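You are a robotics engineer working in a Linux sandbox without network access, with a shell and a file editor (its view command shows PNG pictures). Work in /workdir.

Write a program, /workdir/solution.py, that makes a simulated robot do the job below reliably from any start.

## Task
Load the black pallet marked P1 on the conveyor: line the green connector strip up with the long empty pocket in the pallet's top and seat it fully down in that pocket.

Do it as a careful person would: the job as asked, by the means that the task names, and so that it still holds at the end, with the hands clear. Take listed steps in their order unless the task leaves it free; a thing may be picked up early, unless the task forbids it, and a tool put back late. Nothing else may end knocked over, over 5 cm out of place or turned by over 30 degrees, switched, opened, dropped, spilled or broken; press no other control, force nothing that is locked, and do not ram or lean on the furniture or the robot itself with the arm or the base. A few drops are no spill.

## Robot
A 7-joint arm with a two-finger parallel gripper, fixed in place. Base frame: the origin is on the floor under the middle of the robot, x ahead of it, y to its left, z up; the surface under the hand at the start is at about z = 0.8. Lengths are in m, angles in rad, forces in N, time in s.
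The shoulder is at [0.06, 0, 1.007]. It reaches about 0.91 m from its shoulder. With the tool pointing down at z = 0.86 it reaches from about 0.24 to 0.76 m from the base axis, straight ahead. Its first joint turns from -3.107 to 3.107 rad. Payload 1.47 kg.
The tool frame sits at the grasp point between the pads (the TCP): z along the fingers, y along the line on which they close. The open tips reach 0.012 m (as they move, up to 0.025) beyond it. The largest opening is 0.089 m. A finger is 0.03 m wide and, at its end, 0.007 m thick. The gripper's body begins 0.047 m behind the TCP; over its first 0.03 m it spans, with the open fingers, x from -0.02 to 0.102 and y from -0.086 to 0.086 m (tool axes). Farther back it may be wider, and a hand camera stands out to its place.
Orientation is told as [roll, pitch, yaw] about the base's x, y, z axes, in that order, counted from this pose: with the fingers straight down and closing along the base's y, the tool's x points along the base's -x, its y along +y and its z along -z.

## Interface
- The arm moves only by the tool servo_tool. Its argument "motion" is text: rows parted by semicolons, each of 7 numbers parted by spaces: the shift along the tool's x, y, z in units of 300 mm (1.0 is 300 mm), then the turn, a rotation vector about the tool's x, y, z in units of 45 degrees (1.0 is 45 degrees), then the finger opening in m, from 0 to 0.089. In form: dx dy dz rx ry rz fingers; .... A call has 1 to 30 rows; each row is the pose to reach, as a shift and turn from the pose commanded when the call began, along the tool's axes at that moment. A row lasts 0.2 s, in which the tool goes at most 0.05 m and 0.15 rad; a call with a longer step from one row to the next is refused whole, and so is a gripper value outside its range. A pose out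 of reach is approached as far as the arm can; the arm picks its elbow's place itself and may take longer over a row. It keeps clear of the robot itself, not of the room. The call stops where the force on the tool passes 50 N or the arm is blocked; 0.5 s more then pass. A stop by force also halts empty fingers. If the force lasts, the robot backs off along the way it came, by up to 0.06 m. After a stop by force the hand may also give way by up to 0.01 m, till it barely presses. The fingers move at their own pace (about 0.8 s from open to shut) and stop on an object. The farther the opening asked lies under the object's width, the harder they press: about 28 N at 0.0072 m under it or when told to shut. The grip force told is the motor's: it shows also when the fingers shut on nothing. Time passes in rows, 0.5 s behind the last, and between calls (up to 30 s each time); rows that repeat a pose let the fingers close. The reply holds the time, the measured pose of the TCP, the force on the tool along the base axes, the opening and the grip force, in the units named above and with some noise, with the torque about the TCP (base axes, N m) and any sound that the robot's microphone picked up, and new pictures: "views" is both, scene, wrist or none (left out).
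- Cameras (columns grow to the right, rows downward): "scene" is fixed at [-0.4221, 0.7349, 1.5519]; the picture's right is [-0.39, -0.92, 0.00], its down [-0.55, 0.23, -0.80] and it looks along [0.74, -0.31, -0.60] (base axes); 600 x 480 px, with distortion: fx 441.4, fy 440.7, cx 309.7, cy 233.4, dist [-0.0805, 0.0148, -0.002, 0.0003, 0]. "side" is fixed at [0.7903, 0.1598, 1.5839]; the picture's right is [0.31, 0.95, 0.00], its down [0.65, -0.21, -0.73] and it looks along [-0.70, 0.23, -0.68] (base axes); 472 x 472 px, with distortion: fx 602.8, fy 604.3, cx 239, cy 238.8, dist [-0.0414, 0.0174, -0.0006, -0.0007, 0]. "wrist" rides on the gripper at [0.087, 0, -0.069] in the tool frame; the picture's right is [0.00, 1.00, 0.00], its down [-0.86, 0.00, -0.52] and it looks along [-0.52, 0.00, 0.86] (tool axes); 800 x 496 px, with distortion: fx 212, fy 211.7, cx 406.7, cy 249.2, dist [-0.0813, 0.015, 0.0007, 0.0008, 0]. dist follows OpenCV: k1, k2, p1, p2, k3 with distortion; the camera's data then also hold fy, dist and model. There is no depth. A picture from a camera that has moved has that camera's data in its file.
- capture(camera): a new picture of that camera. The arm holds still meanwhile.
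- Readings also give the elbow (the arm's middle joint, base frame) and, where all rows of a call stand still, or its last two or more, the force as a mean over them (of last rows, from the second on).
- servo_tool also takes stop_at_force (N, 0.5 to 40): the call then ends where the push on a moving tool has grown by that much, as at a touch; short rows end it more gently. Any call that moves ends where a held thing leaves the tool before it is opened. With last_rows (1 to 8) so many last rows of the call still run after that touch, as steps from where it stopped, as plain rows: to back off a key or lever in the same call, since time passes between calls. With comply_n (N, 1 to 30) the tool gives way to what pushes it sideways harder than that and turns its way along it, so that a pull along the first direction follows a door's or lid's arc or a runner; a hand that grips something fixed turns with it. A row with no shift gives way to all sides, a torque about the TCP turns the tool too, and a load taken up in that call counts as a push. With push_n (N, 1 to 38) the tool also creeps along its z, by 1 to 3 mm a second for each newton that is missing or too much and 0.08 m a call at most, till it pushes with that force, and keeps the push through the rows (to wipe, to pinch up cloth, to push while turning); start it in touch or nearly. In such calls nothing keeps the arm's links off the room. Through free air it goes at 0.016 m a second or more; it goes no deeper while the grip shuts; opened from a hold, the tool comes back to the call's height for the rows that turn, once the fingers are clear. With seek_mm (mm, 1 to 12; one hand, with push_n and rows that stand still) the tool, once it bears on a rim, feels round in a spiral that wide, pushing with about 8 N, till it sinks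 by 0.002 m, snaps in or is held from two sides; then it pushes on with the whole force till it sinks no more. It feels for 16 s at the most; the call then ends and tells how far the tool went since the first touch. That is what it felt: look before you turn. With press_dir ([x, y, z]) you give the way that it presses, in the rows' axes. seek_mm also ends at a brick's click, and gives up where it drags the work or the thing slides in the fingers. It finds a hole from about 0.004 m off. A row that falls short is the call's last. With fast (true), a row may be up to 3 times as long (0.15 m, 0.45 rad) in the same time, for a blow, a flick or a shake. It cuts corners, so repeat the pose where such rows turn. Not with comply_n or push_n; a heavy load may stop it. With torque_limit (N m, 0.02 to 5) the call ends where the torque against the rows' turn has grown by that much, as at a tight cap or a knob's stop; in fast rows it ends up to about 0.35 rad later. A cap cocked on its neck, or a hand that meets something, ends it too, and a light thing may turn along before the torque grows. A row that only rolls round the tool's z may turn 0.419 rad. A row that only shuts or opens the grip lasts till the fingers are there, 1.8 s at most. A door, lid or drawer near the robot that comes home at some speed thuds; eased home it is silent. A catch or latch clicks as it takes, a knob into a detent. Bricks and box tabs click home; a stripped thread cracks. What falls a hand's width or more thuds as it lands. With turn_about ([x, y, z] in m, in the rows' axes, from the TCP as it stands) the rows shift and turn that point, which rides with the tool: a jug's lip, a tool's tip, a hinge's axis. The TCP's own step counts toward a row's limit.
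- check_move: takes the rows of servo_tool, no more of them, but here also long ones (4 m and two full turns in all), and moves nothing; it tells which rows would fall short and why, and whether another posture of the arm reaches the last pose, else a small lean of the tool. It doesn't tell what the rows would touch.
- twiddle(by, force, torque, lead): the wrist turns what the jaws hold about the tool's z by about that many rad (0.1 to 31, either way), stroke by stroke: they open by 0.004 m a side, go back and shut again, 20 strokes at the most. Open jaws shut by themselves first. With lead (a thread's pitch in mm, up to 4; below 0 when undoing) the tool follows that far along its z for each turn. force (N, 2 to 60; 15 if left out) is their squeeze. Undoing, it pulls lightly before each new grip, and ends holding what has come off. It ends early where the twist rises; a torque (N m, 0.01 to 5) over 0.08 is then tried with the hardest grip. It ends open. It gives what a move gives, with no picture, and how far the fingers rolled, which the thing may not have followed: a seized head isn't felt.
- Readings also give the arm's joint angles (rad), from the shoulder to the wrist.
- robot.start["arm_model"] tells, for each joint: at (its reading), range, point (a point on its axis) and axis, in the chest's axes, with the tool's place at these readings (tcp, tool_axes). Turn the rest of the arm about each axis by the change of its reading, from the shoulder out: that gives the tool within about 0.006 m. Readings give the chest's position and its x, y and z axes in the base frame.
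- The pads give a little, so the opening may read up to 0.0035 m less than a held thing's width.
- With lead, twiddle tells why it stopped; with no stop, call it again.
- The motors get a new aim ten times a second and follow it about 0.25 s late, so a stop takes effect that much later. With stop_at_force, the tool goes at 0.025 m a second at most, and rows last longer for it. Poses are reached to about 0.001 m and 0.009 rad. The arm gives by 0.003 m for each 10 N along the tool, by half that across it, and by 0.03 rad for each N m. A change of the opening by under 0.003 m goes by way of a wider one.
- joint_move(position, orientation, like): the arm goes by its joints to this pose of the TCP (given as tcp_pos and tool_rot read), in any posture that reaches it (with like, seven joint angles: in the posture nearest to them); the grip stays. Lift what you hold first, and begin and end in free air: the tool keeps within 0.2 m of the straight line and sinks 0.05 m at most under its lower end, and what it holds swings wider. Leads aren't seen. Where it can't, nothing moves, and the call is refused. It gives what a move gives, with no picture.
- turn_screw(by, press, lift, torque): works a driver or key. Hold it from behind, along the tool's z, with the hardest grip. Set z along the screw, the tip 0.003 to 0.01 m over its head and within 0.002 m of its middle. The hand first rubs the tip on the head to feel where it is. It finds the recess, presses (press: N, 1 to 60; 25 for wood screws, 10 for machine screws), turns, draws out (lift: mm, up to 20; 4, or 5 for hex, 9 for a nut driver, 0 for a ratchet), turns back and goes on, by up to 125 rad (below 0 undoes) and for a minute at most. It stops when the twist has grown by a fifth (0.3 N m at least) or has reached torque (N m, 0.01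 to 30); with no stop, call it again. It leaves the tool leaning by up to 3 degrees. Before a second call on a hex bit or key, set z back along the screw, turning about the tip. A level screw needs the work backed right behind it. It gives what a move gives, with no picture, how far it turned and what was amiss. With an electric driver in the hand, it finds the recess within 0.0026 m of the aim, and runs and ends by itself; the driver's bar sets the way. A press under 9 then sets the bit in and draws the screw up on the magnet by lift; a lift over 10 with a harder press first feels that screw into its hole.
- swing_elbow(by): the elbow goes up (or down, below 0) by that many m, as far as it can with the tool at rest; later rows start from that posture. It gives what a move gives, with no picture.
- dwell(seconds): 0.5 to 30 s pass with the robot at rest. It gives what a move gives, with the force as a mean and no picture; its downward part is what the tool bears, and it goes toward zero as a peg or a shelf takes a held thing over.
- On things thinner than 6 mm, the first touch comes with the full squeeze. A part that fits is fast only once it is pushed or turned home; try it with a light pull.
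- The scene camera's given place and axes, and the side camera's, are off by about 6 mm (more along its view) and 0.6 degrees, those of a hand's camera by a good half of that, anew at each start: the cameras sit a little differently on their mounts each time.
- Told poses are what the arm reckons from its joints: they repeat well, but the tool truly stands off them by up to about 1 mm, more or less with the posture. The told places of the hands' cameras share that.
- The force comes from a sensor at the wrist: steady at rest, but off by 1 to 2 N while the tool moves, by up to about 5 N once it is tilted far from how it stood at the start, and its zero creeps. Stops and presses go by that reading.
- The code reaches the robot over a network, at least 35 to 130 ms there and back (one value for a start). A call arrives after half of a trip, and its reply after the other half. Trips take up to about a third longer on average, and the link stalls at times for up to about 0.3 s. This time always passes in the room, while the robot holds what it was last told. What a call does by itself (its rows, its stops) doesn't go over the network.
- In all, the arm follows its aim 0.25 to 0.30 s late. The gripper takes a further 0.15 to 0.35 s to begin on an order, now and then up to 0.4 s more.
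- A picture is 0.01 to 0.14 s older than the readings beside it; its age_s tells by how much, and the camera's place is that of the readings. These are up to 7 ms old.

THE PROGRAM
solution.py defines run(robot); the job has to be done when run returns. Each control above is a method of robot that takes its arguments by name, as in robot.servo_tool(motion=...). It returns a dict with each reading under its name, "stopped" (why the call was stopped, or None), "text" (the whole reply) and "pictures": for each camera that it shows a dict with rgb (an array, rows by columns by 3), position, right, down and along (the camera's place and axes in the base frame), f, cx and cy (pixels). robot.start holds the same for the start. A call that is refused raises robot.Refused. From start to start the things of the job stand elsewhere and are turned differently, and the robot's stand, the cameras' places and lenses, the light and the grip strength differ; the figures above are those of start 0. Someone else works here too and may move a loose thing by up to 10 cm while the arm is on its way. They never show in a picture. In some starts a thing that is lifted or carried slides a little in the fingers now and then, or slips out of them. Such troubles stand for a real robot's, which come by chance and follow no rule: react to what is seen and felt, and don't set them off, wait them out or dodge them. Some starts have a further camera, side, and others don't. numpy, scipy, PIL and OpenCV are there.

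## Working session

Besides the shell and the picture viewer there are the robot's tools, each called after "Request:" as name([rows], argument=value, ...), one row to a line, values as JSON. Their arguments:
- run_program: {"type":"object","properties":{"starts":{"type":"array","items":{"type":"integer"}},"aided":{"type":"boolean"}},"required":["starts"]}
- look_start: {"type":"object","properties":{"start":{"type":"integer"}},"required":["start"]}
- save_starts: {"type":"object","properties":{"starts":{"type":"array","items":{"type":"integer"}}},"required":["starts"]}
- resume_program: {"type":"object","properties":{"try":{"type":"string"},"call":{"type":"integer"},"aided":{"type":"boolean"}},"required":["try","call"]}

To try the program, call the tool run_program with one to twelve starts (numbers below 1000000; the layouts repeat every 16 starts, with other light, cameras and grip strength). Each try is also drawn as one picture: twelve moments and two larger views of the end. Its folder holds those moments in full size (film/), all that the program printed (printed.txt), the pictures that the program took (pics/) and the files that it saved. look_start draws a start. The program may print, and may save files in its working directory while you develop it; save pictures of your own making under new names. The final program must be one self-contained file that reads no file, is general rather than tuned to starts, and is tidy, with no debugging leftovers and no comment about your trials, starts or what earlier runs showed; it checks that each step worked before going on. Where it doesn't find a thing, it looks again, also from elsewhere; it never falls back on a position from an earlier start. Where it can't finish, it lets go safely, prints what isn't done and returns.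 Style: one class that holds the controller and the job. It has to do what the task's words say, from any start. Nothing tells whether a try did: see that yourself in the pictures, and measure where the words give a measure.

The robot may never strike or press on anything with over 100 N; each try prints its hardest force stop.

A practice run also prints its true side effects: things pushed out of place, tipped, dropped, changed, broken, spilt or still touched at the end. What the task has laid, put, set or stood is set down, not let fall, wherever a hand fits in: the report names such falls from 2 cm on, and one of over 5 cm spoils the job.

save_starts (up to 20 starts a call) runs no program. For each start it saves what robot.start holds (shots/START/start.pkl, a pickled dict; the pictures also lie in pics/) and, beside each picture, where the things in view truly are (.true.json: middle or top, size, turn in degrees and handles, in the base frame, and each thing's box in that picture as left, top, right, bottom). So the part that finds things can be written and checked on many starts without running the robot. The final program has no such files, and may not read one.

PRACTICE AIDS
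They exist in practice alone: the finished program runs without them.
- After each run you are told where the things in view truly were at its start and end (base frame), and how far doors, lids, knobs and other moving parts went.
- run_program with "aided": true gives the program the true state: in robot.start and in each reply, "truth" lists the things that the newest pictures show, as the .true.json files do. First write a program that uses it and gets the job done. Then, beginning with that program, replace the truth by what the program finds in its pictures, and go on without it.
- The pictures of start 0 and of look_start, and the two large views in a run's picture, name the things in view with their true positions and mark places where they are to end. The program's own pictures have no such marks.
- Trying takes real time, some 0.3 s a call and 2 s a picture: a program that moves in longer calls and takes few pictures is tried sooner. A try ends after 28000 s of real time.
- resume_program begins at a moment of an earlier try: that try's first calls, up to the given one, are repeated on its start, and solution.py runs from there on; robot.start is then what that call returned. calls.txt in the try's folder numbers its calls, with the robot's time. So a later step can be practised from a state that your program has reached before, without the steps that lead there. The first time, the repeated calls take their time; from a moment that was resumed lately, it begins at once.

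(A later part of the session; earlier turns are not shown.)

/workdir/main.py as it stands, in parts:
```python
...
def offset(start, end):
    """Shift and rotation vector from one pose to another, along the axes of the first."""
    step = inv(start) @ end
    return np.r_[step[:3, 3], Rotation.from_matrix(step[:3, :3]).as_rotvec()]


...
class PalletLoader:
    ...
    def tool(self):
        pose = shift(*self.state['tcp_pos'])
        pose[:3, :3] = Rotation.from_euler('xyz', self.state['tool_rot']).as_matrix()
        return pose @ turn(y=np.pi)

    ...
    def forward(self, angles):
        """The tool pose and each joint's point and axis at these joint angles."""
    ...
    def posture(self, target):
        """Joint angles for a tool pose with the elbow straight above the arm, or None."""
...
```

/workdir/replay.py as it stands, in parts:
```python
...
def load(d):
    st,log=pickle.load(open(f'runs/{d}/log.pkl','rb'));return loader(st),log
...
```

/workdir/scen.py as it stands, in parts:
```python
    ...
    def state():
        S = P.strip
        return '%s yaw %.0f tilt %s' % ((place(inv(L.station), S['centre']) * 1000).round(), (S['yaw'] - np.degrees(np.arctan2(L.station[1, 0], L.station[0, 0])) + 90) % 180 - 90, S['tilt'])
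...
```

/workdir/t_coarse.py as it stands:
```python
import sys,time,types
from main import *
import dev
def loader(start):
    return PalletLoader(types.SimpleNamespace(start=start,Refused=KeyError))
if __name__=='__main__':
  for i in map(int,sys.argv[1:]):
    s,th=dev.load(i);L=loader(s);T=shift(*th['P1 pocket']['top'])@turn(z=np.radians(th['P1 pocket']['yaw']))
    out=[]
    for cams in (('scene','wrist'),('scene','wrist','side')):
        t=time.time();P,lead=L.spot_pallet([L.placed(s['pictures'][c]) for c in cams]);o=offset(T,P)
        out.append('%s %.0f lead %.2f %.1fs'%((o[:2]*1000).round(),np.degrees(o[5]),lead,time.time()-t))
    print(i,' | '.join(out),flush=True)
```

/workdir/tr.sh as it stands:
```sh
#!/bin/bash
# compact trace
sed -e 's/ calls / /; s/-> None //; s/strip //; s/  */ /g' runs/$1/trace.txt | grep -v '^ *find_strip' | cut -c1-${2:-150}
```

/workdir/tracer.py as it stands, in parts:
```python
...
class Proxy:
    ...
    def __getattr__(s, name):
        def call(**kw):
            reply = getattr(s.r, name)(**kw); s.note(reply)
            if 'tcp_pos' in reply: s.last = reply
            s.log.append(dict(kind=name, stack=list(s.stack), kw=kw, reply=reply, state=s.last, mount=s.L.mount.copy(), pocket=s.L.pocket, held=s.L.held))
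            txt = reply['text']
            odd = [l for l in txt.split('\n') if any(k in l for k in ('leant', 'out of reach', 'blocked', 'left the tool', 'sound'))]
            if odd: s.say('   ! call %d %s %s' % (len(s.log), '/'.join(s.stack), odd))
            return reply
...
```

Request:
run_program(starts=[257,266,267,258,271,259], aided=true)

```text
start 257: the program ran to its end; ended at 245 s after 170 calls; force stops 0; side effects: none; picture: runs/028_start257/film.png
truly, at the start (base frame, m): connector strip middle [0.163, 0.752, 0.807], turned -10.0 degrees; P1 pocket top [0.374, 0.528, 0.98], turned 45.0 degrees
truly, at the end (base frame, m): connector strip middle [0.374, 0.528, 0.987], turned -135.0 degrees; P1 pocket top [0.374, 0.528, 0.98], turned 45.0 degrees; workpiece pallet middle [0.364, 0.527, 0.959], turned 45.0 degrees; left end switch plunger middle [0.218, 0.383, 0.954], slid to -0.0 (shut 0.0, open 0.004); press lever middle [0.531, 0.225, 1.114], turned to -0.0 degrees (shut 0.0, open 100.0); tester lid middle [0.66, 0.401, 0.863], turned to -0.0 degrees (shut 0.0, open 100.0); press ram middle [0.527, 0.173, 0.995], slid to 0.0 (shut 0.0, open 0.052); test button middle [0.747, 0.381, 0.847], slid to -0.0 (shut 0.0, open 0.004)
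truly, parts that move: press lever turns from 0 (shut) to 100 (open) degrees: -0 at the start, -0 to -0 on the way, -0 at the end; press ram slides from 0 (shut) to 52 (open) mm: 0 at the start, 0 to 0 on the way, 0 at the end; tester lid turns from 0 (shut) to 100 (open) degrees: -0 at the start, -0 to -0 on the way, -0 at the end; left end switch plunger slides from 0 (shut) to 4 (open) mm: -0 at the start, -0 to -0 on the way, -0 at the end; test button slides from 0 (shut) to 4 (open) mm: -0 at the start, -0 to -0 on the way, -0 at the end
d05: [ -8.  45. 989.] yaw -62 tilt 6 -> True steps 2 calls 43-69: [  1.   1. 987.] yaw 1 tilt 0
rollp: [-36. 151. 807.] yaw -36 tilt 0 -> True steps 2 calls 81-113: [  1.  -0. 987.] yaw 1 tilt 0
rollm: [-76. 256. 807.] yaw 89 tilt 0 -> True steps 2 calls 139-170: [  1.  -0. 987.] yaw 1 tilt 0

start 266: the program ran to its end; ended at 255 s after 185 calls; force stops 0; side effects: none; picture: runs/028_start266/film.png
truly, at the start (base frame, m): connector strip middle [-0.006, 0.795, 0.807], turned 138.0 degrees; P1 pocket top [0.48, 0.422, 0.98], turned 45.0 degrees
truly, at the end (base frame, m): connector strip middle [0.48, 0.422, 0.987], turned -135.0 degrees; P1 pocket top [0.48, 0.422, 0.98], turned 45.0 degrees; workpiece pallet middle [0.47, 0.421, 0.959], turned 45.0 degrees; left end switch plunger middle [0.324, 0.277, 0.954], slid to -0.0 (shut 0.0, open 0.004); press lever middle [0.637, 0.12, 1.114], turned to -0.0 degrees (shut 0.0, open 100.0); tester lid middle [0.766, 0.295, 0.863], turned to -0.0 degrees (shut 0.0, open 100.0); press ram middle [0.633, 0.067, 0.995], slid to 0.0 (shut 0.0, open 0.052); test button middle [0.853, 0.275, 0.847], slid to -0.0 (shut 0.0, open 0.004)
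truly, parts that move: left end switch plunger slides from 0 (shut) to 4 (open) mm: -0 at the start, -0 to -0 on the way, -0 at the end; press lever turns from 0 (shut) to 100 (open) degrees: -0 at the start, -0 to -0 on the way, -0 at the end; press ram slides from 0 (shut) to 52 (open) mm: 0 at the start, 0 to 0 on the way, 0 at the end; tester lid turns from 0 (shut) to 100 (open) degrees: -0 at the start, -0 to -0 on the way, -0 at the end; test button slides from 0 (shut) to 4 (open) mm: -0 at the start, -0 to -0 on the way, -0 at the end
d065: [-14.  54. 989.] yaw -65 tilt 6 -> True steps 2 calls 41-68: [  1.  -0. 987.] yaw 0 tilt 0
d08: [-26. 316. 807.] yaw -13 tilt 180 -> True steps 3 calls 82-135: [  1.   0. 987.] yaw 0 tilt 0
rimy: [  1.   4. 990.] yaw 0 tilt 9 -> True steps 2 calls 152-185: [  1.   0. 987.] yaw 0 tilt 0

start 267: the program ran to its end; ended at 327 s after 240 calls; force stops 0; side effects: none; picture: runs/028_start267/film.png
truly, at the start (base frame, m): connector strip middle [0.0, 0.747, 0.807], turned -4.0 degrees; P1 pocket top [0.338, 0.492, 0.98], turned 45.0 degrees; press lever middle [0.496, 0.19, 1.114], turned to -0.0 degrees (shut 0.0, open 100.0); left end switch plunger middle [0.182, 0.348, 0.954], slid to -0.0 (shut 0.0, open 0.004); press ram middle [0.491, 0.138, 0.995], slid to 0.0 (shut 0.0, open 0.052); workpiece pallet middle [0.328, 0.492, 0.959], turned 45.0 degrees
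truly, at the end (base frame, m): connector strip middle [0.339, 0.493, 0.987], turned -135.0 degrees; P1 pocket top [0.338, 0.493, 0.98], turned 45.0 degrees; workpiece pallet middle [0.328, 0.492, 0.959], turned 45.0 degrees; left end switch plunger middle [0.182, 0.348, 0.954], slid to -0.0 (shut 0.0, open 0.004); press lever middle [0.496, 0.19, 1.114], turned to -0.0 degrees (shut 0.0, open 100.0); tester lid middle [0.624, 0.366, 0.863], turned to -0.0 degrees (shut 0.0, open 100.0); press ram middle [0.491, 0.138, 0.995], slid to 0.0 (shut 0.0, open 0.052); test button middle [0.712, 0.346, 0.847], slid to -0.0 (shut 0.0, open 0.004)
truly, parts that move: press lever turns from 0 (shut) to 100 (open) degrees: -0 at the start, -0 to -0 on the way, -0 at the end; left end switch plunger slides from 0 (shut) to 4 (open) mm: -0 at the start, -0 to -0 on the way, -0 at the end; press ram slides from 0 (shut) to 52 (open) mm: 0 at the start, 0 to 0 on the way, 0 at the end; tester lid turns from 0 (shut) to 100 (open) degrees: -0 at the start, -0 to -0 on the way, -0 at the end; test button slides from 0 (shut) to 4 (open) mm: -0 at the start, -0 to -0 on the way, -0 at the end
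Setback: the strip slipped out of the fingers.
rollp: [-27. 254. 807.] yaw 76 tilt 180 -> True steps 8 calls 44-147: [  2.   0. 987.] yaw 0 tilt 0
rimy: [  2.   5. 990.] yaw 0 tilt 10 -> True steps 2 calls 164-199: [  2.   0. 987.] yaw 0 tilt 0
d05: [ -6.  40. 990.] yaw -63 tilt 6 -> True steps 2 calls 213-240: [  2.   0. 987.] yaw 0 tilt 0

start 258: the program ran to its end; ended at 366 s after 247 calls; force stops 0; side effects: none; picture: runs/028_start258/film.png
truly, at the start (base frame, m): connector strip middle [0.629, 0.047, 0.807], turned -100.0 degrees; P1 pocket top [0.588, -0.341, 0.98], turned 0.0 degrees
truly, at the end (base frame, m): connector strip middle [0.588, -0.341, 0.987], turned 0.0 degrees; P1 pocket top [0.588, -0.341, 0.98], turned 0.0 degrees; workpiece pallet middle [0.58, -0.334, 0.959], turned 0.0 degrees; left end switch plunger middle [0.375, -0.333, 0.954], slid to -0.0 (shut 0.0, open 0.004); press lever middle [0.485, -0.666, 1.114], turned to -0.0 degrees (shut 0.0, open 100.0); tester lid middle [0.7, -0.633, 0.863], turned to -0.0 degrees (shut 0.0, open 100.0); press ram middle [0.445, -0.7, 0.995], slid to 0.0 (shut 0.0, open 0.052); test button middle [0.748, -0.709, 0.847], slid to -0.0 (shut 0.0, open 0.004)
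truly, parts that move: press lever turns from 0 (shut) to 100 (open) degrees: -0 at the start, -0 to -0 on the way, -0 at the end; press ram slides from 0 (shut) to 52 (open) mm: 0 at the start, 0 to 0 on the way, 0 at the end; tester lid turns from 0 (shut) to 100 (open) degrees: -0 at the start, -0 to -0 on the way, -0 at the end; left end switch plunger slides from 0 (shut) to 4 (open) mm: -0 at the start, -0 to -0 on the way, -0 at the end; test button slides from 0 (shut) to 4 (open) mm: -0 at the start, -0 to -0 on the way, -0 at the end
d05: [-12.  40. 990.] yaw -62 tilt 6 -> True steps 2 calls 44-71: [  1.   0. 987.] yaw 0 tilt 0
flip: [-121.  295.  807.] yaw 59 tilt 180 -> True steps 4 calls 126-192: [  1.   0. 987.] yaw 0 tilt 0
d065: [-104.  154.  807.] yaw 1 tilt 0 -> True steps 3 calls 206-247: [  1.   0. 987.] yaw 0 tilt 0

start 271: the program ran to its end; ended at 353 s after 265 calls; force stops 0; side effects: none; picture: runs/028_start271/film.png
truly, at the start (base frame, m): connector strip middle [0.164, 0.443, 0.807], turned 128.0 degrees; P1 pocket top [0.445, 0.528, 0.98], turned 45.0 degrees
truly, at the end (base frame, m): connector strip middle [0.444, 0.527, 0.987], turned 45.0 degrees; P1 pocket top [0.445, 0.528, 0.98], turned 45.0 degrees; workpiece pallet middle [0.434, 0.527, 0.959], turned 45.0 degrees; left end switch plunger middle [0.289, 0.383, 0.954], slid to -0.0 (shut 0.0, open 0.004); press lever middle [0.602, 0.225, 1.114], turned to -0.0 degrees (shut 0.0, open 100.0); tester lid middle [0.73, 0.401, 0.863], turned to -0.0 degrees (shut 0.0, open 100.0); press ram middle [0.598, 0.173, 0.995], slid to 0.0 (shut 0.0, open 0.052); test button middle [0.818, 0.381, 0.847], slid to -0.0 (shut 0.0, open 0.004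)
truly, parts that move: press lever turns from 0 (shut) to 100 (open) degrees: -0 at the start, -0 to -0 on the way, -0 at the end; press ram slides from 0 (shut) to 52 (open) mm: 0 at the start, 0 to 0 on the way, 0 at the end; tester lid turns from 0 (shut) to 100 (open) degrees: -0 at the start, -0 to -0 on the way, -0 at the end; left end switch plunger slides from 0 (shut) to 4 (open) mm: -0 at the start, -0 to -0 on the way, -0 at the end; test button slides from 0 (shut) to 4 (open) mm: -0 at the start, -0 to -0 on the way, -0 at the end
Setback: the strip slipped out of the fingers.
Setback: the strip slipped out of the fingers.
flip: [-158.  290.  807.] yaw -60 tilt 180 -> True steps 4 calls 97-163: [  1.  -1. 987.] yaw 0 tilt 0
rimy: [  1.   2. 990.] yaw 0 tilt 9 -> True steps 3 calls 180-224: [  2.  -0. 987.] yaw 0 tilt 0
rimX: [  4.  -0. 990.] yaw 0 tilt 3 -> True steps 2 calls 241-265: [ -0.  -1. 987.] yaw 0 tilt 0

start 259: the program ran to its end; ended at 325 s after 225 calls; force stops 0; side effects: none; picture: runs/028_start259/film.png
truly, at the start (base frame, m): connector strip middle [0.163, 0.611, 0.807], turned -13.0 degrees; P1 pocket top [0.445, 0.528, 0.98], turned 45.0 degrees
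truly, at the end (base frame, m): connector strip middle [0.445, 0.528, 0.987], turned -135.0 degrees; P1 pocket top [0.445, 0.528, 0.98], turned 45.0 degrees; workpiece pallet middle [0.434, 0.527, 0.959], turned 45.0 degrees; left end switch plunger middle [0.289, 0.383, 0.954], slid to -0.0 (shut 0.0, open 0.004); press lever middle [0.602, 0.225, 1.114], turned to -0.0 degrees (shut 0.0, open 100.0); tester lid middle [0.73, 0.401, 0.863], turned to -0.0 degrees (shut 0.0, open 100.0); test button middle [0.818, 0.381, 0.847], slid to -0.0 (shut 0.0, open 0.004)
truly, parts that move: press lever turns from 0 (shut) to 100 (open) degrees: -0 at the start, -0 to -0 on the way, -0 at the end; press ram slides from 0 (shut) to 52 (open) mm: 0 at the start, 0 to 0 on the way, 0 at the end; tester lid turns from 0 (shut) to 100 (open) degrees: -0 at the start, -0 to -0 on the way, -0 at the end; left end switch plunger slides from 0 (shut) to 4 (open) mm: -0 at the start, -0 to -0 on the way, -0 at the end; test button slides from 0 (shut) to 4 (open) mm: -0 at the start, -0 to -0 on the way, -0 at the end
flip: [-159.  294.  807.] yaw -60 tilt 180 -> True steps 3 calls 68-119: [  1.  -0. 987.] yaw -0 tilt 0
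d10: [   1.    1. 1022.] yaw -0 tilt 0 -> True steps 2 calls 130-140: [  1.   1. 987.] yaw -0 tilt 0
rollm: [-73. 196. 807.] yaw 35 tilt 180 -> True steps 4 calls 156-225: [  1.  -1. 987.] yaw -0 tilt 0
```

```bash
cd /workdir && sed -i "s/if odd: s.say/if odd and (name != 'swing_elbow' or len(odd) > 1): s.say/" tracer.py; grep -h "leant\|blocked" runs/028*/trace.txt | head; grep -h "setback\|failed\|grab:" runs/028*/trace.txt | sort | uniq -c; cat > t_sw.py <<'EOF'
from replay import *
import collections
for d in sorted(x.split('/')[1] for p in sys.argv[1:] for x in glob.glob(f'runs/{p}*/log.pkl')):
    L,log=load(d);c=collections.Counter();mv=[];press=set();after=[]
    for k,e in enumerate(log):
        press|={l for l in e['reply']['text'].split('\n') if 'hardest' in l}
        if e['kind']=='swing_elbow':
            L.state=log[k-1]['state'];A=L.tool();t=L.state['time_s'];L.state=e['state'];c[e['stack'][-2] if len(e['stack'])>1 else '-']+=1
            mv.append((norm(offset(A,L.tool())[:3])*1e3,L.state['time_s']-t,abs(L.state['width']-log[k-1]['state']['width'])*1e3));p=L.posture(L.tool());after.append(norm(L.state['elbow']-L.forward(p)[1][3]))
    print(d,dict(c),'max shift/time/width',np.max(mv,0).round(1),'elbow off after',round(max(after),3),press);del L,log
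EOF
python t_sw.py 028; ./tr.sh 028_start267 120 | sed -n '/rollp/,/rollp:/p' | grep -v "^ ! " | head -50
```

```text
      1 grab: the strip slipped out of the fingers
      1 mishap failed: a pose is out of reach
      1 mishap failed: the strip slipped out of the fingers
      1 setback: the strip has slid down in the fingers
      4 setback: the strip slipped out of the fingers
028_start257 {'find_pallet': 1, 'fetch': 1, '-': 1} max shift/time/width [0.6 1.1 0. ] elbow off after 0.039 set()
028_start258 {'find_pallet': 1, 'fetch': 1} max shift/time/width [0.6 1.4 0. ] elbow off after 0.062 set()
028_start259 {'find_pallet': 1, 'fetch': 1} max shift/time/width [0.7 1.3 0. ] elbow off after 0.031 set()
028_start266 {'find_pallet': 1, '-': 1, 'fetch': 1} max shift/time/width [0.9 1.4 0. ] elbow off after 0.029 set()
028_start267 {'find_pallet': 1, 'set_down': 1, 'fetch': 1} max shift/time/width [0.4 1.2 0. ] elbow off after 0.086 set()
028_start271 {'find_pallet': 1, 'fetch': 4} max shift/time/width [0.9 1.1 0. ] elbow off after 0.042 set()
#### rollp
find_20-20 t 38 -> strip [-0.0596 0.4196 0.807 ] yaw -48.9 tilt 0 q [ 0.7 -0. 0.2 1.9 0.4 1. -0. ]
 slide 23-27 t 59 [-0.1004 0.3375 0.807 ] yaw -48.9 tilt 0 q [ 1.2 0.6 0.5 1.5 -0. 0.9 -1. ]
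find_29-29 t 61 -> strip [-0.1004 0.3375 0.807 ] yaw -48.9 tilt 0 q [ 1.2 0.6 0.5 1.5 -0. 0.9 -1. ]
 pick 33-37 t 71 [-0.1011 0.3368 0.868 ] yaw -48.9 tilt 0 q [ 1.6 0.7 0.1 1.2 -0. 1.2 -1.4]
find_46-46 t 84 -> strip [-0.0274 0.2535 0.807 ] yaw 76.1 tilt 180 q [ 2. 0.2 -0. 2.2 -1.6 1. -2.4]
 pick 51-55 t 99 [-0.0281 0.2528 0.867 ] yaw 76.1 tilt 180 q [ 1.5 0.7 -0.1 1.3 0.1 1.2 -0.7]
set_down 57-62 t 111 [-0.1384 0.2596 0.807 ] yaw -29.9 tilt 180 q [ 1.7 0.4 -0.1 1.7 0.1 1. 1.3]
find_65-65 t 114 -> strip [-0.1384 0.2596 0.807 ] yaw -29.9 tilt 180 q [ 1.7 0.4 -0.1 1.7 0.1 1. 1.3]
 pick 68-72 t 125 [-0.1689 0.2772 0.847 ] yaw -29.9 tilt 180 q [ 2.1 0.6 -0. 1.7 -1. 1.4 2.3]
set_down 74-78 t 138 [-0.1569 0.2893 0.807 ] yaw -59.9 tilt 0 q [ 1.8 0.9 0.3 1. -0.8 1.8 -0.8]
find_81-81 t 141 -> strip [-0.1569 0.2893 0.807 ] yaw -59.9 tilt 0 q [ 1.8 1. 0.3 0.9 -0.8 1.9 -0.8]
 pick 85-89 t 151 [-0.1576 0.2886 0.867 ] yaw -58.9 tilt 0 q [ 1.2 0.5 0.5 1.7 -0.2 1. -1.1]
carry 91-91 t 155 -> RAISE the slipped out of the fingers strip [-0.0931 0.2456 0.807 ] yaw 49.1 tilt 0 q [ 1.3 0.5 0.1 
setback: the slipped out of the fingers
find_94-94 t 158 -> strip [-0.0931 0.2456 0.807 ] yaw 49.1 tilt 0 q [ 1.3 0.4 0.1 1.6 -0.1 1.1 0.3]
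 pick 97-101 t 167 [-0.0924 0.2449 0.867 ] yaw 49.1 tilt 0 q [ 1.3 0.5 0.2 1.7 -0.1 1. -0. ]
carry 103-104 t 169 -> RAISE the has slid down in the fingers strip [-0.0562 0.2004 0.858 ] yaw 0.1 tilt 2 q [ 1.3 0.5 0
setback: the has slid down in the fingers
set_down 105-106 t 173 -> RAISE the slipped out of the fingers strip [-0.1313 0.254 0.807 ] yaw -30.9 tilt 0 q [ 1.5 0.4
find_109-109 t 176 -> strip [-0.1313 0.254 0.807 ] yaw -30.9 tilt 0 q [ 1.5 0.4 0.1 1.8 -0.1 0.9 0.9]
 pick 112-116 t 184 -> RAISE the slipped out of the fingers strip [-0.1306 0.2547 0.807 ] yaw -26.9 tilt 0 q [ 1.5 0.4 0
setback: the slipped out of the fingers
find_119-119 t 187 -> strip [-0.1306 0.2547 0.807 ] yaw -26.9 tilt 0 q [ 1.5 0.4 0.1 1.7 -0. 1. 1.4]
 pick 122-126 t 195 [-0.1306 0.2533 0.867 ] yaw -25.9 tilt 0 q [ 1.5 0.4 0.1 1.7 -0. 1. 1.3]
carry 128-131 t 203 [-0.0055 -0.001 1.008 ] yaw 0.1 tilt 9 q [ 1.1 0.2 -0. 1.6 0. 1.3 0.3]
insert 132-138 t 212 [0.0015 0.0005 0.987 ] yaw 0.1 tilt 0 q [ 1.1 0.1 -0. 1.8 -0.1 1.1 0.3]
find_141-141 t 214 -> strip [0.0015 0.0005 0.987 ] yaw 0.1 tilt 0 q [ 1.1 0.1 -0. 1.7 -0.1 1.2 0.3]
seated 142-147 t 222 -> True [0.0015 0.0005 0.987 ] yaw 0.1 tilt 0 q [ 0.9 0.2 0.1 1.6 -0. 1.3 -0.6]
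rollp: [-27. 254. 807.] yaw 76 tilt 180 -> True steps 8 44-147: [ 2. 0. 987.] yaw 0 tilt 0
```

```bash
cd /workdir && cp main.py solution.py && cmp main.py main_v7.py && python -m py_compile solution.py && wc -l solution.py
```

```text
997 solution.py
```

Request:
run_program(starts=[340,341,342,343,344,345,346,347,348,349,350,351])

```text
start 340: the program ran to its end; ended at 81 s after 49 calls; force stops 0; side effects: none; picture: runs/029_start340/film.png
truly, at the start (base frame, m): connector strip middle [0.062, 0.586, 0.807], turned -94.0 degrees; P1 pocket top [0.409, 0.422, 0.98], turned 45.0 degrees; press lever middle [0.566, 0.119, 1.114], turned to -0.0 degrees (shut 0.0, open 100.0); workpiece pallet middle [0.399, 0.421, 0.959], turned 45.0 degrees; press ram middle [0.562, 0.067, 0.995], slid to 0.0 (shut 0.0, open 0.052)
truly, at the end (base frame, m): connector strip middle [0.409, 0.422, 0.987], turned -135.0 degrees; P1 pocket top [0.409, 0.422, 0.98], turned 45.0 degrees; left end switch plunger middle [0.253, 0.277, 0.954], slid to -0.0 (shut 0.0, open 0.004); workpiece pallet middle [0.399, 0.421, 0.959], turned 45.0 degrees; press lever middle [0.566, 0.119, 1.114], turned to -0.0 degrees (shut 0.0, open 100.0)
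truly, parts that move: press lever turns from 0 (shut) to 100 (open) degrees: -0 at the start, -0 to -0 on the way, -0 at the end; press ram slides from 0 (shut) to 52 (open) mm: 0 at the start, 0 to 0 on the way, 0 at the end; tester lid turns from 0 (shut) to 100 (open) degrees: -0 at the start, -0 to -0 on the way, -0 at the end; left end switch plunger slides from 0 (shut) to 4 (open) mm: -0 at the start, -0 to -0 on the way, -0 at the end; test button slides from 0 (shut) to 4 (open) mm: -0 at the start, -0 to -0 on the way, -0 at the end
Done: the strip is seated in P1.

start 341: the program ran to its end; ended at 105 s after 72 calls; force stops 0; side effects: none; picture: runs/029_start341/film.png
truly, at the start (base frame, m): connector strip middle [0.345, 0.38, 0.807], turned -132.0 degrees; P1 pocket top [0.588, 0.059, 0.98], turned 0.0 degrees
truly, at the end (base frame, m): connector strip middle [0.587, 0.059, 0.987], turned 180.0 degrees; P1 pocket top [0.588, 0.059, 0.98], turned 0.0 degrees; left end switch plunger middle [0.375, 0.067, 0.954], slid to -0.0 (shut 0.0, open 0.004); workpiece pallet middle [0.58, 0.066, 0.959], turned 0.0 degrees; press lever middle [0.485, -0.266, 1.114], turned to -0.0 degrees (shut 0.0, open 100.0)
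truly, parts that move: left end switch plunger slides from 0 (shut) to 4 (open) mm: -0 at the start, -0 to -0 on the way, -0 at the end; press lever turns from 0 (shut) to 100 (open) degrees: -0 at the start, -0 to -0 on the way, -0 at the end; press ram slides from 0 (shut) to 52 (open) mm: 0 at the start, 0 to 0 on the way, 0 at the end; tester lid turns from 0 (shut) to 100 (open) degrees: -0 at the start, -0 to -0 on the way, -0 at the end; test button slides from 0 (shut) to 4 (open) mm: -0 at the start, -0 to -0 on the way, -0 at the end
Setback: the strip has slid down in the fingers.
Done: the strip is seated in P1.

start 342: the program ran to its end; ended at 109 s after 66 calls; force stops 0; side effects: none; picture: runs/029_start342/film.png
truly, at the start (base frame, m): connector strip middle [0.163, 0.642, 0.807], turned -44.0 degrees; P1 pocket top [0.338, 0.492, 0.98], turned 45.0 degrees
truly, at the end (base frame, m): connector strip middle [0.34, 0.493, 0.987], turned -135.0 degrees; P1 pocket top [0.338, 0.492, 0.98], turned 45.0 degrees; left end switch plunger middle [0.183, 0.348, 0.954], slid to -0.0 (shut 0.0, open 0.004); workpiece pallet middle [0.328, 0.492, 0.959], turned 45.0 degrees; press lever middle [0.496, 0.19, 1.114], turned to -0.0 degrees (shut 0.0, open 100.0)
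truly, parts that move: press lever turns from 0 (shut) to 100 (open) degrees: -0 at the start, -0 to -0 on the way, -0 at the end; press ram slides from 0 (shut) to 52 (open) mm: 0 at the start, 0 to 0 on the way, 0 at the end; tester lid turns from 0 (shut) to 100 (open) degrees: -0 at the start, -0 to -0 on the way, -0 at the end; left end switch plunger slides from 0 (shut) to 4 (open) mm: -0 at the start, -0 to -0 on the way, -0 at the end; test button slides from 0 (shut) to 4 (open) mm: -0 at the start, -0 to -0 on the way, -0 at the end
Done: the strip is seated in P1.

start 343: the program ran to its end; ended at 83 s after 51 calls; force stops 0; side effects: none; picture: runs/029_start343/film.png
truly, at the start (base frame, m): connector strip middle [0.141, 0.504, 0.807], turned 175.0 degrees; P1 pocket top [0.551, 0.422, 0.98], turned 45.0 degrees
truly, at the end (base frame, m): connector strip middle [0.551, 0.421, 0.987], turned -136.0 degrees; P1 pocket top [0.551, 0.422, 0.98], turned 45.0 degrees; left end switch plunger middle [0.395, 0.277, 0.954], slid to -0.0 (shut 0.0, open 0.004); workpiece pallet middle [0.54, 0.421, 0.959], turned 45.0 degrees; press lever middle [0.708, 0.119, 1.114], turned to -0.0 degrees (shut 0.0, open 100.0)
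truly, parts that move: press lever turns from 0 (shut) to 100 (open) degrees: -0 at the start, -0 to -0 on the way, -0 at the end; press ram slides from 0 (shut) to 52 (open) mm: 0 at the start, 0 to 0 on the way, 0 at the end; tester lid turns from 0 (shut) to 100 (open) degrees: -0 at the start, -0 to -0 on the way, -0 at the end; left end switch plunger slides from 0 (shut) to 4 (open) mm: -0 at the start, -0 to -0 on the way, -0 at the end; test button slides from 0 (shut) to 4 (open) mm: -0 at the start, -0 to -0 on the way, -0 at the end
Done: the strip is seated in P1.

start 344: the program ran to its end; ended at 82 s after 47 calls; force stops 0; side effects: none; picture: runs/029_start344/film.png
truly, at the start (base frame, m): connector strip middle [0.128, 0.579, 0.807], turned -38.0 degrees; P1 pocket top [0.374, 0.457, 0.98], turned 45.0 degrees
truly, at the end (base frame, m): connector strip middle [0.374, 0.458, 0.987], turned -135.0 degrees; P1 pocket top [0.374, 0.457, 0.98], turned 45.0 degrees; left end switch plunger middle [0.218, 0.312, 0.954], slid to -0.0 (shut 0.0, open 0.004); workpiece pallet middle [0.364, 0.457, 0.959], turned 45.0 degrees; press lever middle [0.531, 0.155, 1.114], turned to -0.0 degrees (shut 0.0, open 100.0)
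truly, parts that move: press lever turns from 0 (shut) to 100 (open) degrees: -0 at the start, -0 to -0 on the way, -0 at the end; press ram slides from 0 (shut) to 52 (open) mm: 0 at the start, 0 to 0 on the way, 0 at the end; tester lid turns from 0 (shut) to 100 (open) degrees: -0 at the start, -0 to -0 on the way, -0 at the end; left end switch plunger slides from 0 (shut) to 4 (open) mm: -0 at the start, -0 to -0 on the way, -0 at the end; test button slides from 0 (shut) to 4 (open) mm: -0 at the start, -0 to -0 on the way, -0 at the end
Done: the strip is seated in P1.

start 345: the program ran to its end; ended at 89 s after 60 calls; force stops 0; side effects: none; picture: runs/029_start345/film.png
truly, at the start (base frame, m): connector strip middle [0.151, 0.399, 0.807], turned 111.0 degrees; P1 pocket top [0.48, 0.351, 0.98], turned 45.0 degrees; left end switch plunger middle [0.324, 0.206, 0.954], slid to -0.0 (shut 0.0, open 0.004); press lever middle [0.637, 0.049, 1.114], turned to -0.0 degrees (shut 0.0, open 100.0); workpiece pallet middle [0.47, 0.351, 0.959], turned 45.0 degrees
truly, at the end (base frame, m): connector strip middle [0.48, 0.352, 0.987], turned 45.0 degrees; P1 pocket top [0.48, 0.351, 0.98], turned 45.0 degrees; left end switch plunger middle [0.324, 0.206, 0.954], slid to -0.0 (shut 0.0, open 0.004); workpiece pallet middle [0.47, 0.351, 0.959], turned 45.0 degrees; press lever middle [0.637, 0.049, 1.114], turned to -0.0 degrees (shut 0.0, open 100.0)
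truly, parts that move: left end switch plunger slides from 0 (shut) to 4 (open) mm: -0 at the start, -0 to -0 on the way, -0 at the end; press lever turns from 0 (shut) to 100 (open) degrees: -0 at the start, -0 to -0 on the way, -0 at the end; press ram slides from 0 (shut) to 52 (open) mm: 0 at the start, 0 to 0 on the way, 0 at the end; tester lid turns from 0 (shut) to 100 (open) degrees: -0 at the start, -0 to -0 on the way, -0 at the end; test button slides from 0 (shut) to 4 (open) mm: -0 at the start, -0 to -0 on the way, -0 at the end
Setback: the strip slipped out of the fingers.
Done: the strip is seated in P1.

start 346: the program ran to its end; ended at 100 s after 58 calls; force stops 0; side effects: none; picture: runs/029_start346/film.png
truly, at the start (base frame, m): connector strip middle [-0.005, 0.795, 0.807], turned 138.0 degrees; P1 pocket top [0.48, 0.422, 0.98], turned 45.0 degrees; left end switch plunger middle [0.324, 0.277, 0.954], slid to -0.0 (shut 0.0, open 0.004)
truly, at the end (base frame, m): connector strip middle [0.48, 0.423, 0.987], turned 45.0 degrees; P1 pocket top [0.48, 0.422, 0.98], turned 45.0 degrees; left end switch plunger middle [0.324, 0.277, 0.954], slid to -0.0 (shut 0.0, open 0.004); workpiece pallet middle [0.47, 0.421, 0.959], turned 45.0 degrees; press lever middle [0.637, 0.119, 1.114], turned to -0.0 degrees (shut 0.0, open 100.0)
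truly, parts that move: left end switch plunger slides from 0 (shut) to 4 (open) mm: -0 at the start, -0 to -0 on the way, -0 at the end; press lever turns from 0 (shut) to 100 (open) degrees: -0 at the start, -0 to -0 on the way, -0 at the end; press ram slides from 0 (shut) to 52 (open) mm: 0 at the start, 0 to 0 on the way, 0 at the end; tester lid turns from 0 (shut) to 100 (open) degrees: -0 at the start, -0 to -0 on the way, -0 at the end; test button slides from 0 (shut) to 4 (open) mm: -0 at the start, -0 to -0 on the way, -0 at the end
Done: the strip is seated in P1.

start 347: the program ran to its end; ended at 105 s after 67 calls; force stops 0; side effects: none; picture: runs/029_start347/film.png
truly, at the start (base frame, m): connector strip middle [0.0, 0.747, 0.807], turned -4.0 degrees; P1 pocket top [0.338, 0.492, 0.98], turned 45.0 degrees; workpiece pallet middle [0.328, 0.492, 0.959], turned 45.0 degrees; press lever middle [0.496, 0.19, 1.114], turned to -0.0 degrees (shut 0.0, open 100.0)
truly, at the end (base frame, m): connector strip middle [0.338, 0.493, 0.987], turned 44.0 degrees; P1 pocket top [0.338, 0.492, 0.98], turned 45.0 degrees; left end switch plunger middle [0.183, 0.348, 0.954], slid to -0.0 (shut 0.0, open 0.004); workpiece pallet middle [0.328, 0.492, 0.959], turned 45.0 degrees; press lever middle [0.496, 0.19, 1.114], turned to -0.0 degrees (shut 0.0, open 100.0)
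truly, parts that move: press lever turns from 0 (shut) to 100 (open) degrees: -0 at the start, -0 to -0 on the way, -0 at the end; press ram slides from 0 (shut) to 52 (open) mm: 0 at the start, 0 to 0 on the way, 0 at the end; tester lid turns from 0 (shut) to 100 (open) degrees: -0 at the start, -0 to -0 on the way, -0 at the end; left end switch plunger slides from 0 (shut) to 4 (open) mm: -0 at the start, -0 to -0 on the way, -0 at the end; test button slides from 0 (shut) to 4 (open) mm: -0 at the start, -0 to -0 on the way, -0 at the end
Done: the strip is seated in P1.

start 348: the program ran to its end; ended at 81 s after 50 calls; force stops 0; side effects: none; picture: runs/029_start348/film.png
truly, at the start (base frame, m): connector strip middle [0.048, 0.597, 0.807], turned -159.0 degrees; P1 pocket top [0.338, 0.492, 0.98], turned 45.0 degrees; left end switch plunger middle [0.183, 0.348, 0.954], slid to -0.0 (shut 0.0, open 0.004); workpiece pallet middle [0.328, 0.492, 0.959], turned 45.0 degrees; press lever middle [0.496, 0.19, 1.114], turned to -0.0 degrees (shut 0.0, open 100.0)
truly, at the end (base frame, m): connector strip middle [0.338, 0.493, 0.987], turned -135.0 degrees; P1 pocket top [0.338, 0.492, 0.98], turned 45.0 degrees; left end switch plunger middle [0.183, 0.348, 0.954], slid to -0.0 (shut 0.0, open 0.004); workpiece pallet middle [0.328, 0.492, 0.959], turned 45.0 degrees; press lever middle [0.496, 0.19, 1.114], turned to -0.0 degrees (shut 0.0, open 100.0)
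truly, parts that move: left end switch plunger slides from 0 (shut) to 4 (open) mm: -0 at the start, -0 to -0 on the way, -0 at the end; press lever turns from 0 (shut) to 100 (open) degrees: -0 at the start, -0 to -0 on the way, -0 at the end; press ram slides from 0 (shut) to 52 (open) mm: 0 at the start, 0 to 0 on the way, 0 at the end; tester lid turns from 0 (shut) to 100 (open) degrees: -0 at the start, -0 to -0 on the way, -0 at the end; test button slides from 0 (shut) to 4 (open) mm: -0 at the start, -0 to -0 on the way, -0 at the end
Done: the strip is seated in P1.

start 349: the program ran to its end; ended at 96 s after 57 calls; force stops 0; side effects: none; picture: runs/029_start349/film.png
truly, at the start (base frame, m): connector strip middle [0.571, 0.431, 0.807], turned -24.0 degrees; P1 pocket top [0.538, 0.109, 0.98], turned 0.0 degrees; press lever middle [0.435, -0.216, 1.114], turned to -0.0 degrees (shut 0.0, open 100.0); workpiece pallet middle [0.53, 0.116, 0.959], turned 0.0 degrees; press ram middle [0.395, -0.25, 0.995], slid to 0.0 (shut 0.0, open 0.052)
truly, at the end (base frame, m): connector strip middle [0.538, 0.11, 0.987], turned 0.0 degrees; P1 pocket top [0.538, 0.109, 0.98], turned 0.0 degrees; left end switch plunger middle [0.325, 0.117, 0.954], slid to -0.0 (shut 0.0, open 0.004); workpiece pallet middle [0.53, 0.116, 0.959], turned 0.0 degrees; press lever middle [0.435, -0.216, 1.114], turned to -0.0 degrees (shut 0.0, open 100.0)
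truly, parts that move: press lever turns from 0 (shut) to 100 (open) degrees: -0 at the start, -0 to -0 on the way, -0 at the end; press ram slides from 0 (shut) to 52 (open) mm: 0 at the start, 0 to 0 on the way, 0 at the end; tester lid turns from 0 (shut) to 100 (open) degrees: -0 at the start, -0 to -0 on the way, -0 at the end; left end switch plunger slides from 0 (shut) to 4 (open) mm: -0 at the start, -0 to -0 on the way, -0 at the end; test button slides from 0 (shut) to 4 (open) mm: -0 at the start, -0 to -0 on the way, -0 at the end
Setback: the strip was not between the fingers.
Done: the strip is seated in P1.

start 350: the program ran to its end; ended at 115 s after 72 calls; force stops 0; side effects: none; picture: runs/029_start350/film.png
truly, at the start (base frame, m): connector strip middle [0.313, 0.537, 0.807], turned 128.0 degrees; P1 pocket top [0.48, 0.422, 0.98], turned 45.0 degrees
truly, at the end (base frame, m): connector strip middle [0.48, 0.422, 0.987], turned 45.0 degrees; P1 pocket top [0.48, 0.422, 0.98], turned 45.0 degrees; left end switch plunger middle [0.324, 0.277, 0.954], slid to -0.0 (shut 0.0, open 0.004); workpiece pallet middle [0.47, 0.421, 0.959], turned 45.0 degrees; press lever middle [0.637, 0.119, 1.114], turned to -0.0 degrees (shut 0.0, open 100.0)
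truly, parts that move: press lever turns from 0 (shut) to 100 (open) degrees: -0 at the start, -0 to -0 on the way, -0 at the end; press ram slides from 0 (shut) to 52 (open) mm: 0 at the start, 0 to 0 on the way, 0 at the end; tester lid turns from 0 (shut) to 100 (open) degrees: -0 at the start, -0 to -0 on the way, -0 at the end; left end switch plunger slides from 0 (shut) to 4 (open) mm: -0 at the start, -0 to -0 on the way, -0 at the end; test button slides from 0 (shut) to 4 (open) mm: -0 at the start, -0 to -0 on the way, -0 at the end
Setback: the strip was not between the fingers.
Done: the strip is seated in P1.

start 351: the program ran to its end; ended at 123 s after 80 calls; force stops 0; side effects: none; picture: runs/029_start351/film.png
truly, at the start (base frame, m): connector strip middle [0.164, 0.443, 0.807], turned 128.0 degrees; P1 pocket top [0.445, 0.528, 0.98], turned 45.0 degrees; press lever middle [0.602, 0.225, 1.114], turned to -0.0 degrees (shut 0.0, open 100.0); press ram middle [0.598, 0.173, 0.995], slid to 0.0 (shut 0.0, open 0.052); workpiece pallet middle [0.434, 0.527, 0.959], turned 45.0 degrees
truly, at the end (base frame, m): connector strip middle [0.445, 0.529, 0.987], turned 45.0 degrees; P1 pocket top [0.445, 0.528, 0.98], turned 45.0 degrees; left end switch plunger middle [0.289, 0.383, 0.954], slid to -0.0 (shut 0.0, open 0.004); workpiece pallet middle [0.434, 0.527, 0.959], turned 45.0 degrees; press lever middle [0.602, 0.225, 1.114], turned to -0.0 degrees (shut 0.0, open 100.0)
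truly, parts that move: press lever turns from 0 (shut) to 100 (open) degrees: -0 at the start, -0 to -0 on the way, -0 at the end; press ram slides from 0 (shut) to 52 (open) mm: 0 at the start, 0 to 0 on the way, 0 at the end; tester lid turns from 0 (shut) to 100 (open) degrees: -0 at the start, -0 to -0 on the way, -0 at the end; left end switch plunger slides from 0 (shut) to 4 (open) mm: -0 at the start, -0 to -0 on the way, -0 at the end; test button slides from 0 (shut) to 4 (open) mm: -0 at the start, -0 to -0 on the way, -0 at the end
Setback: the strip slipped out of the fingers.
Setback: the strip slipped out of the fingers.
Done: the strip is seated in P1.
```

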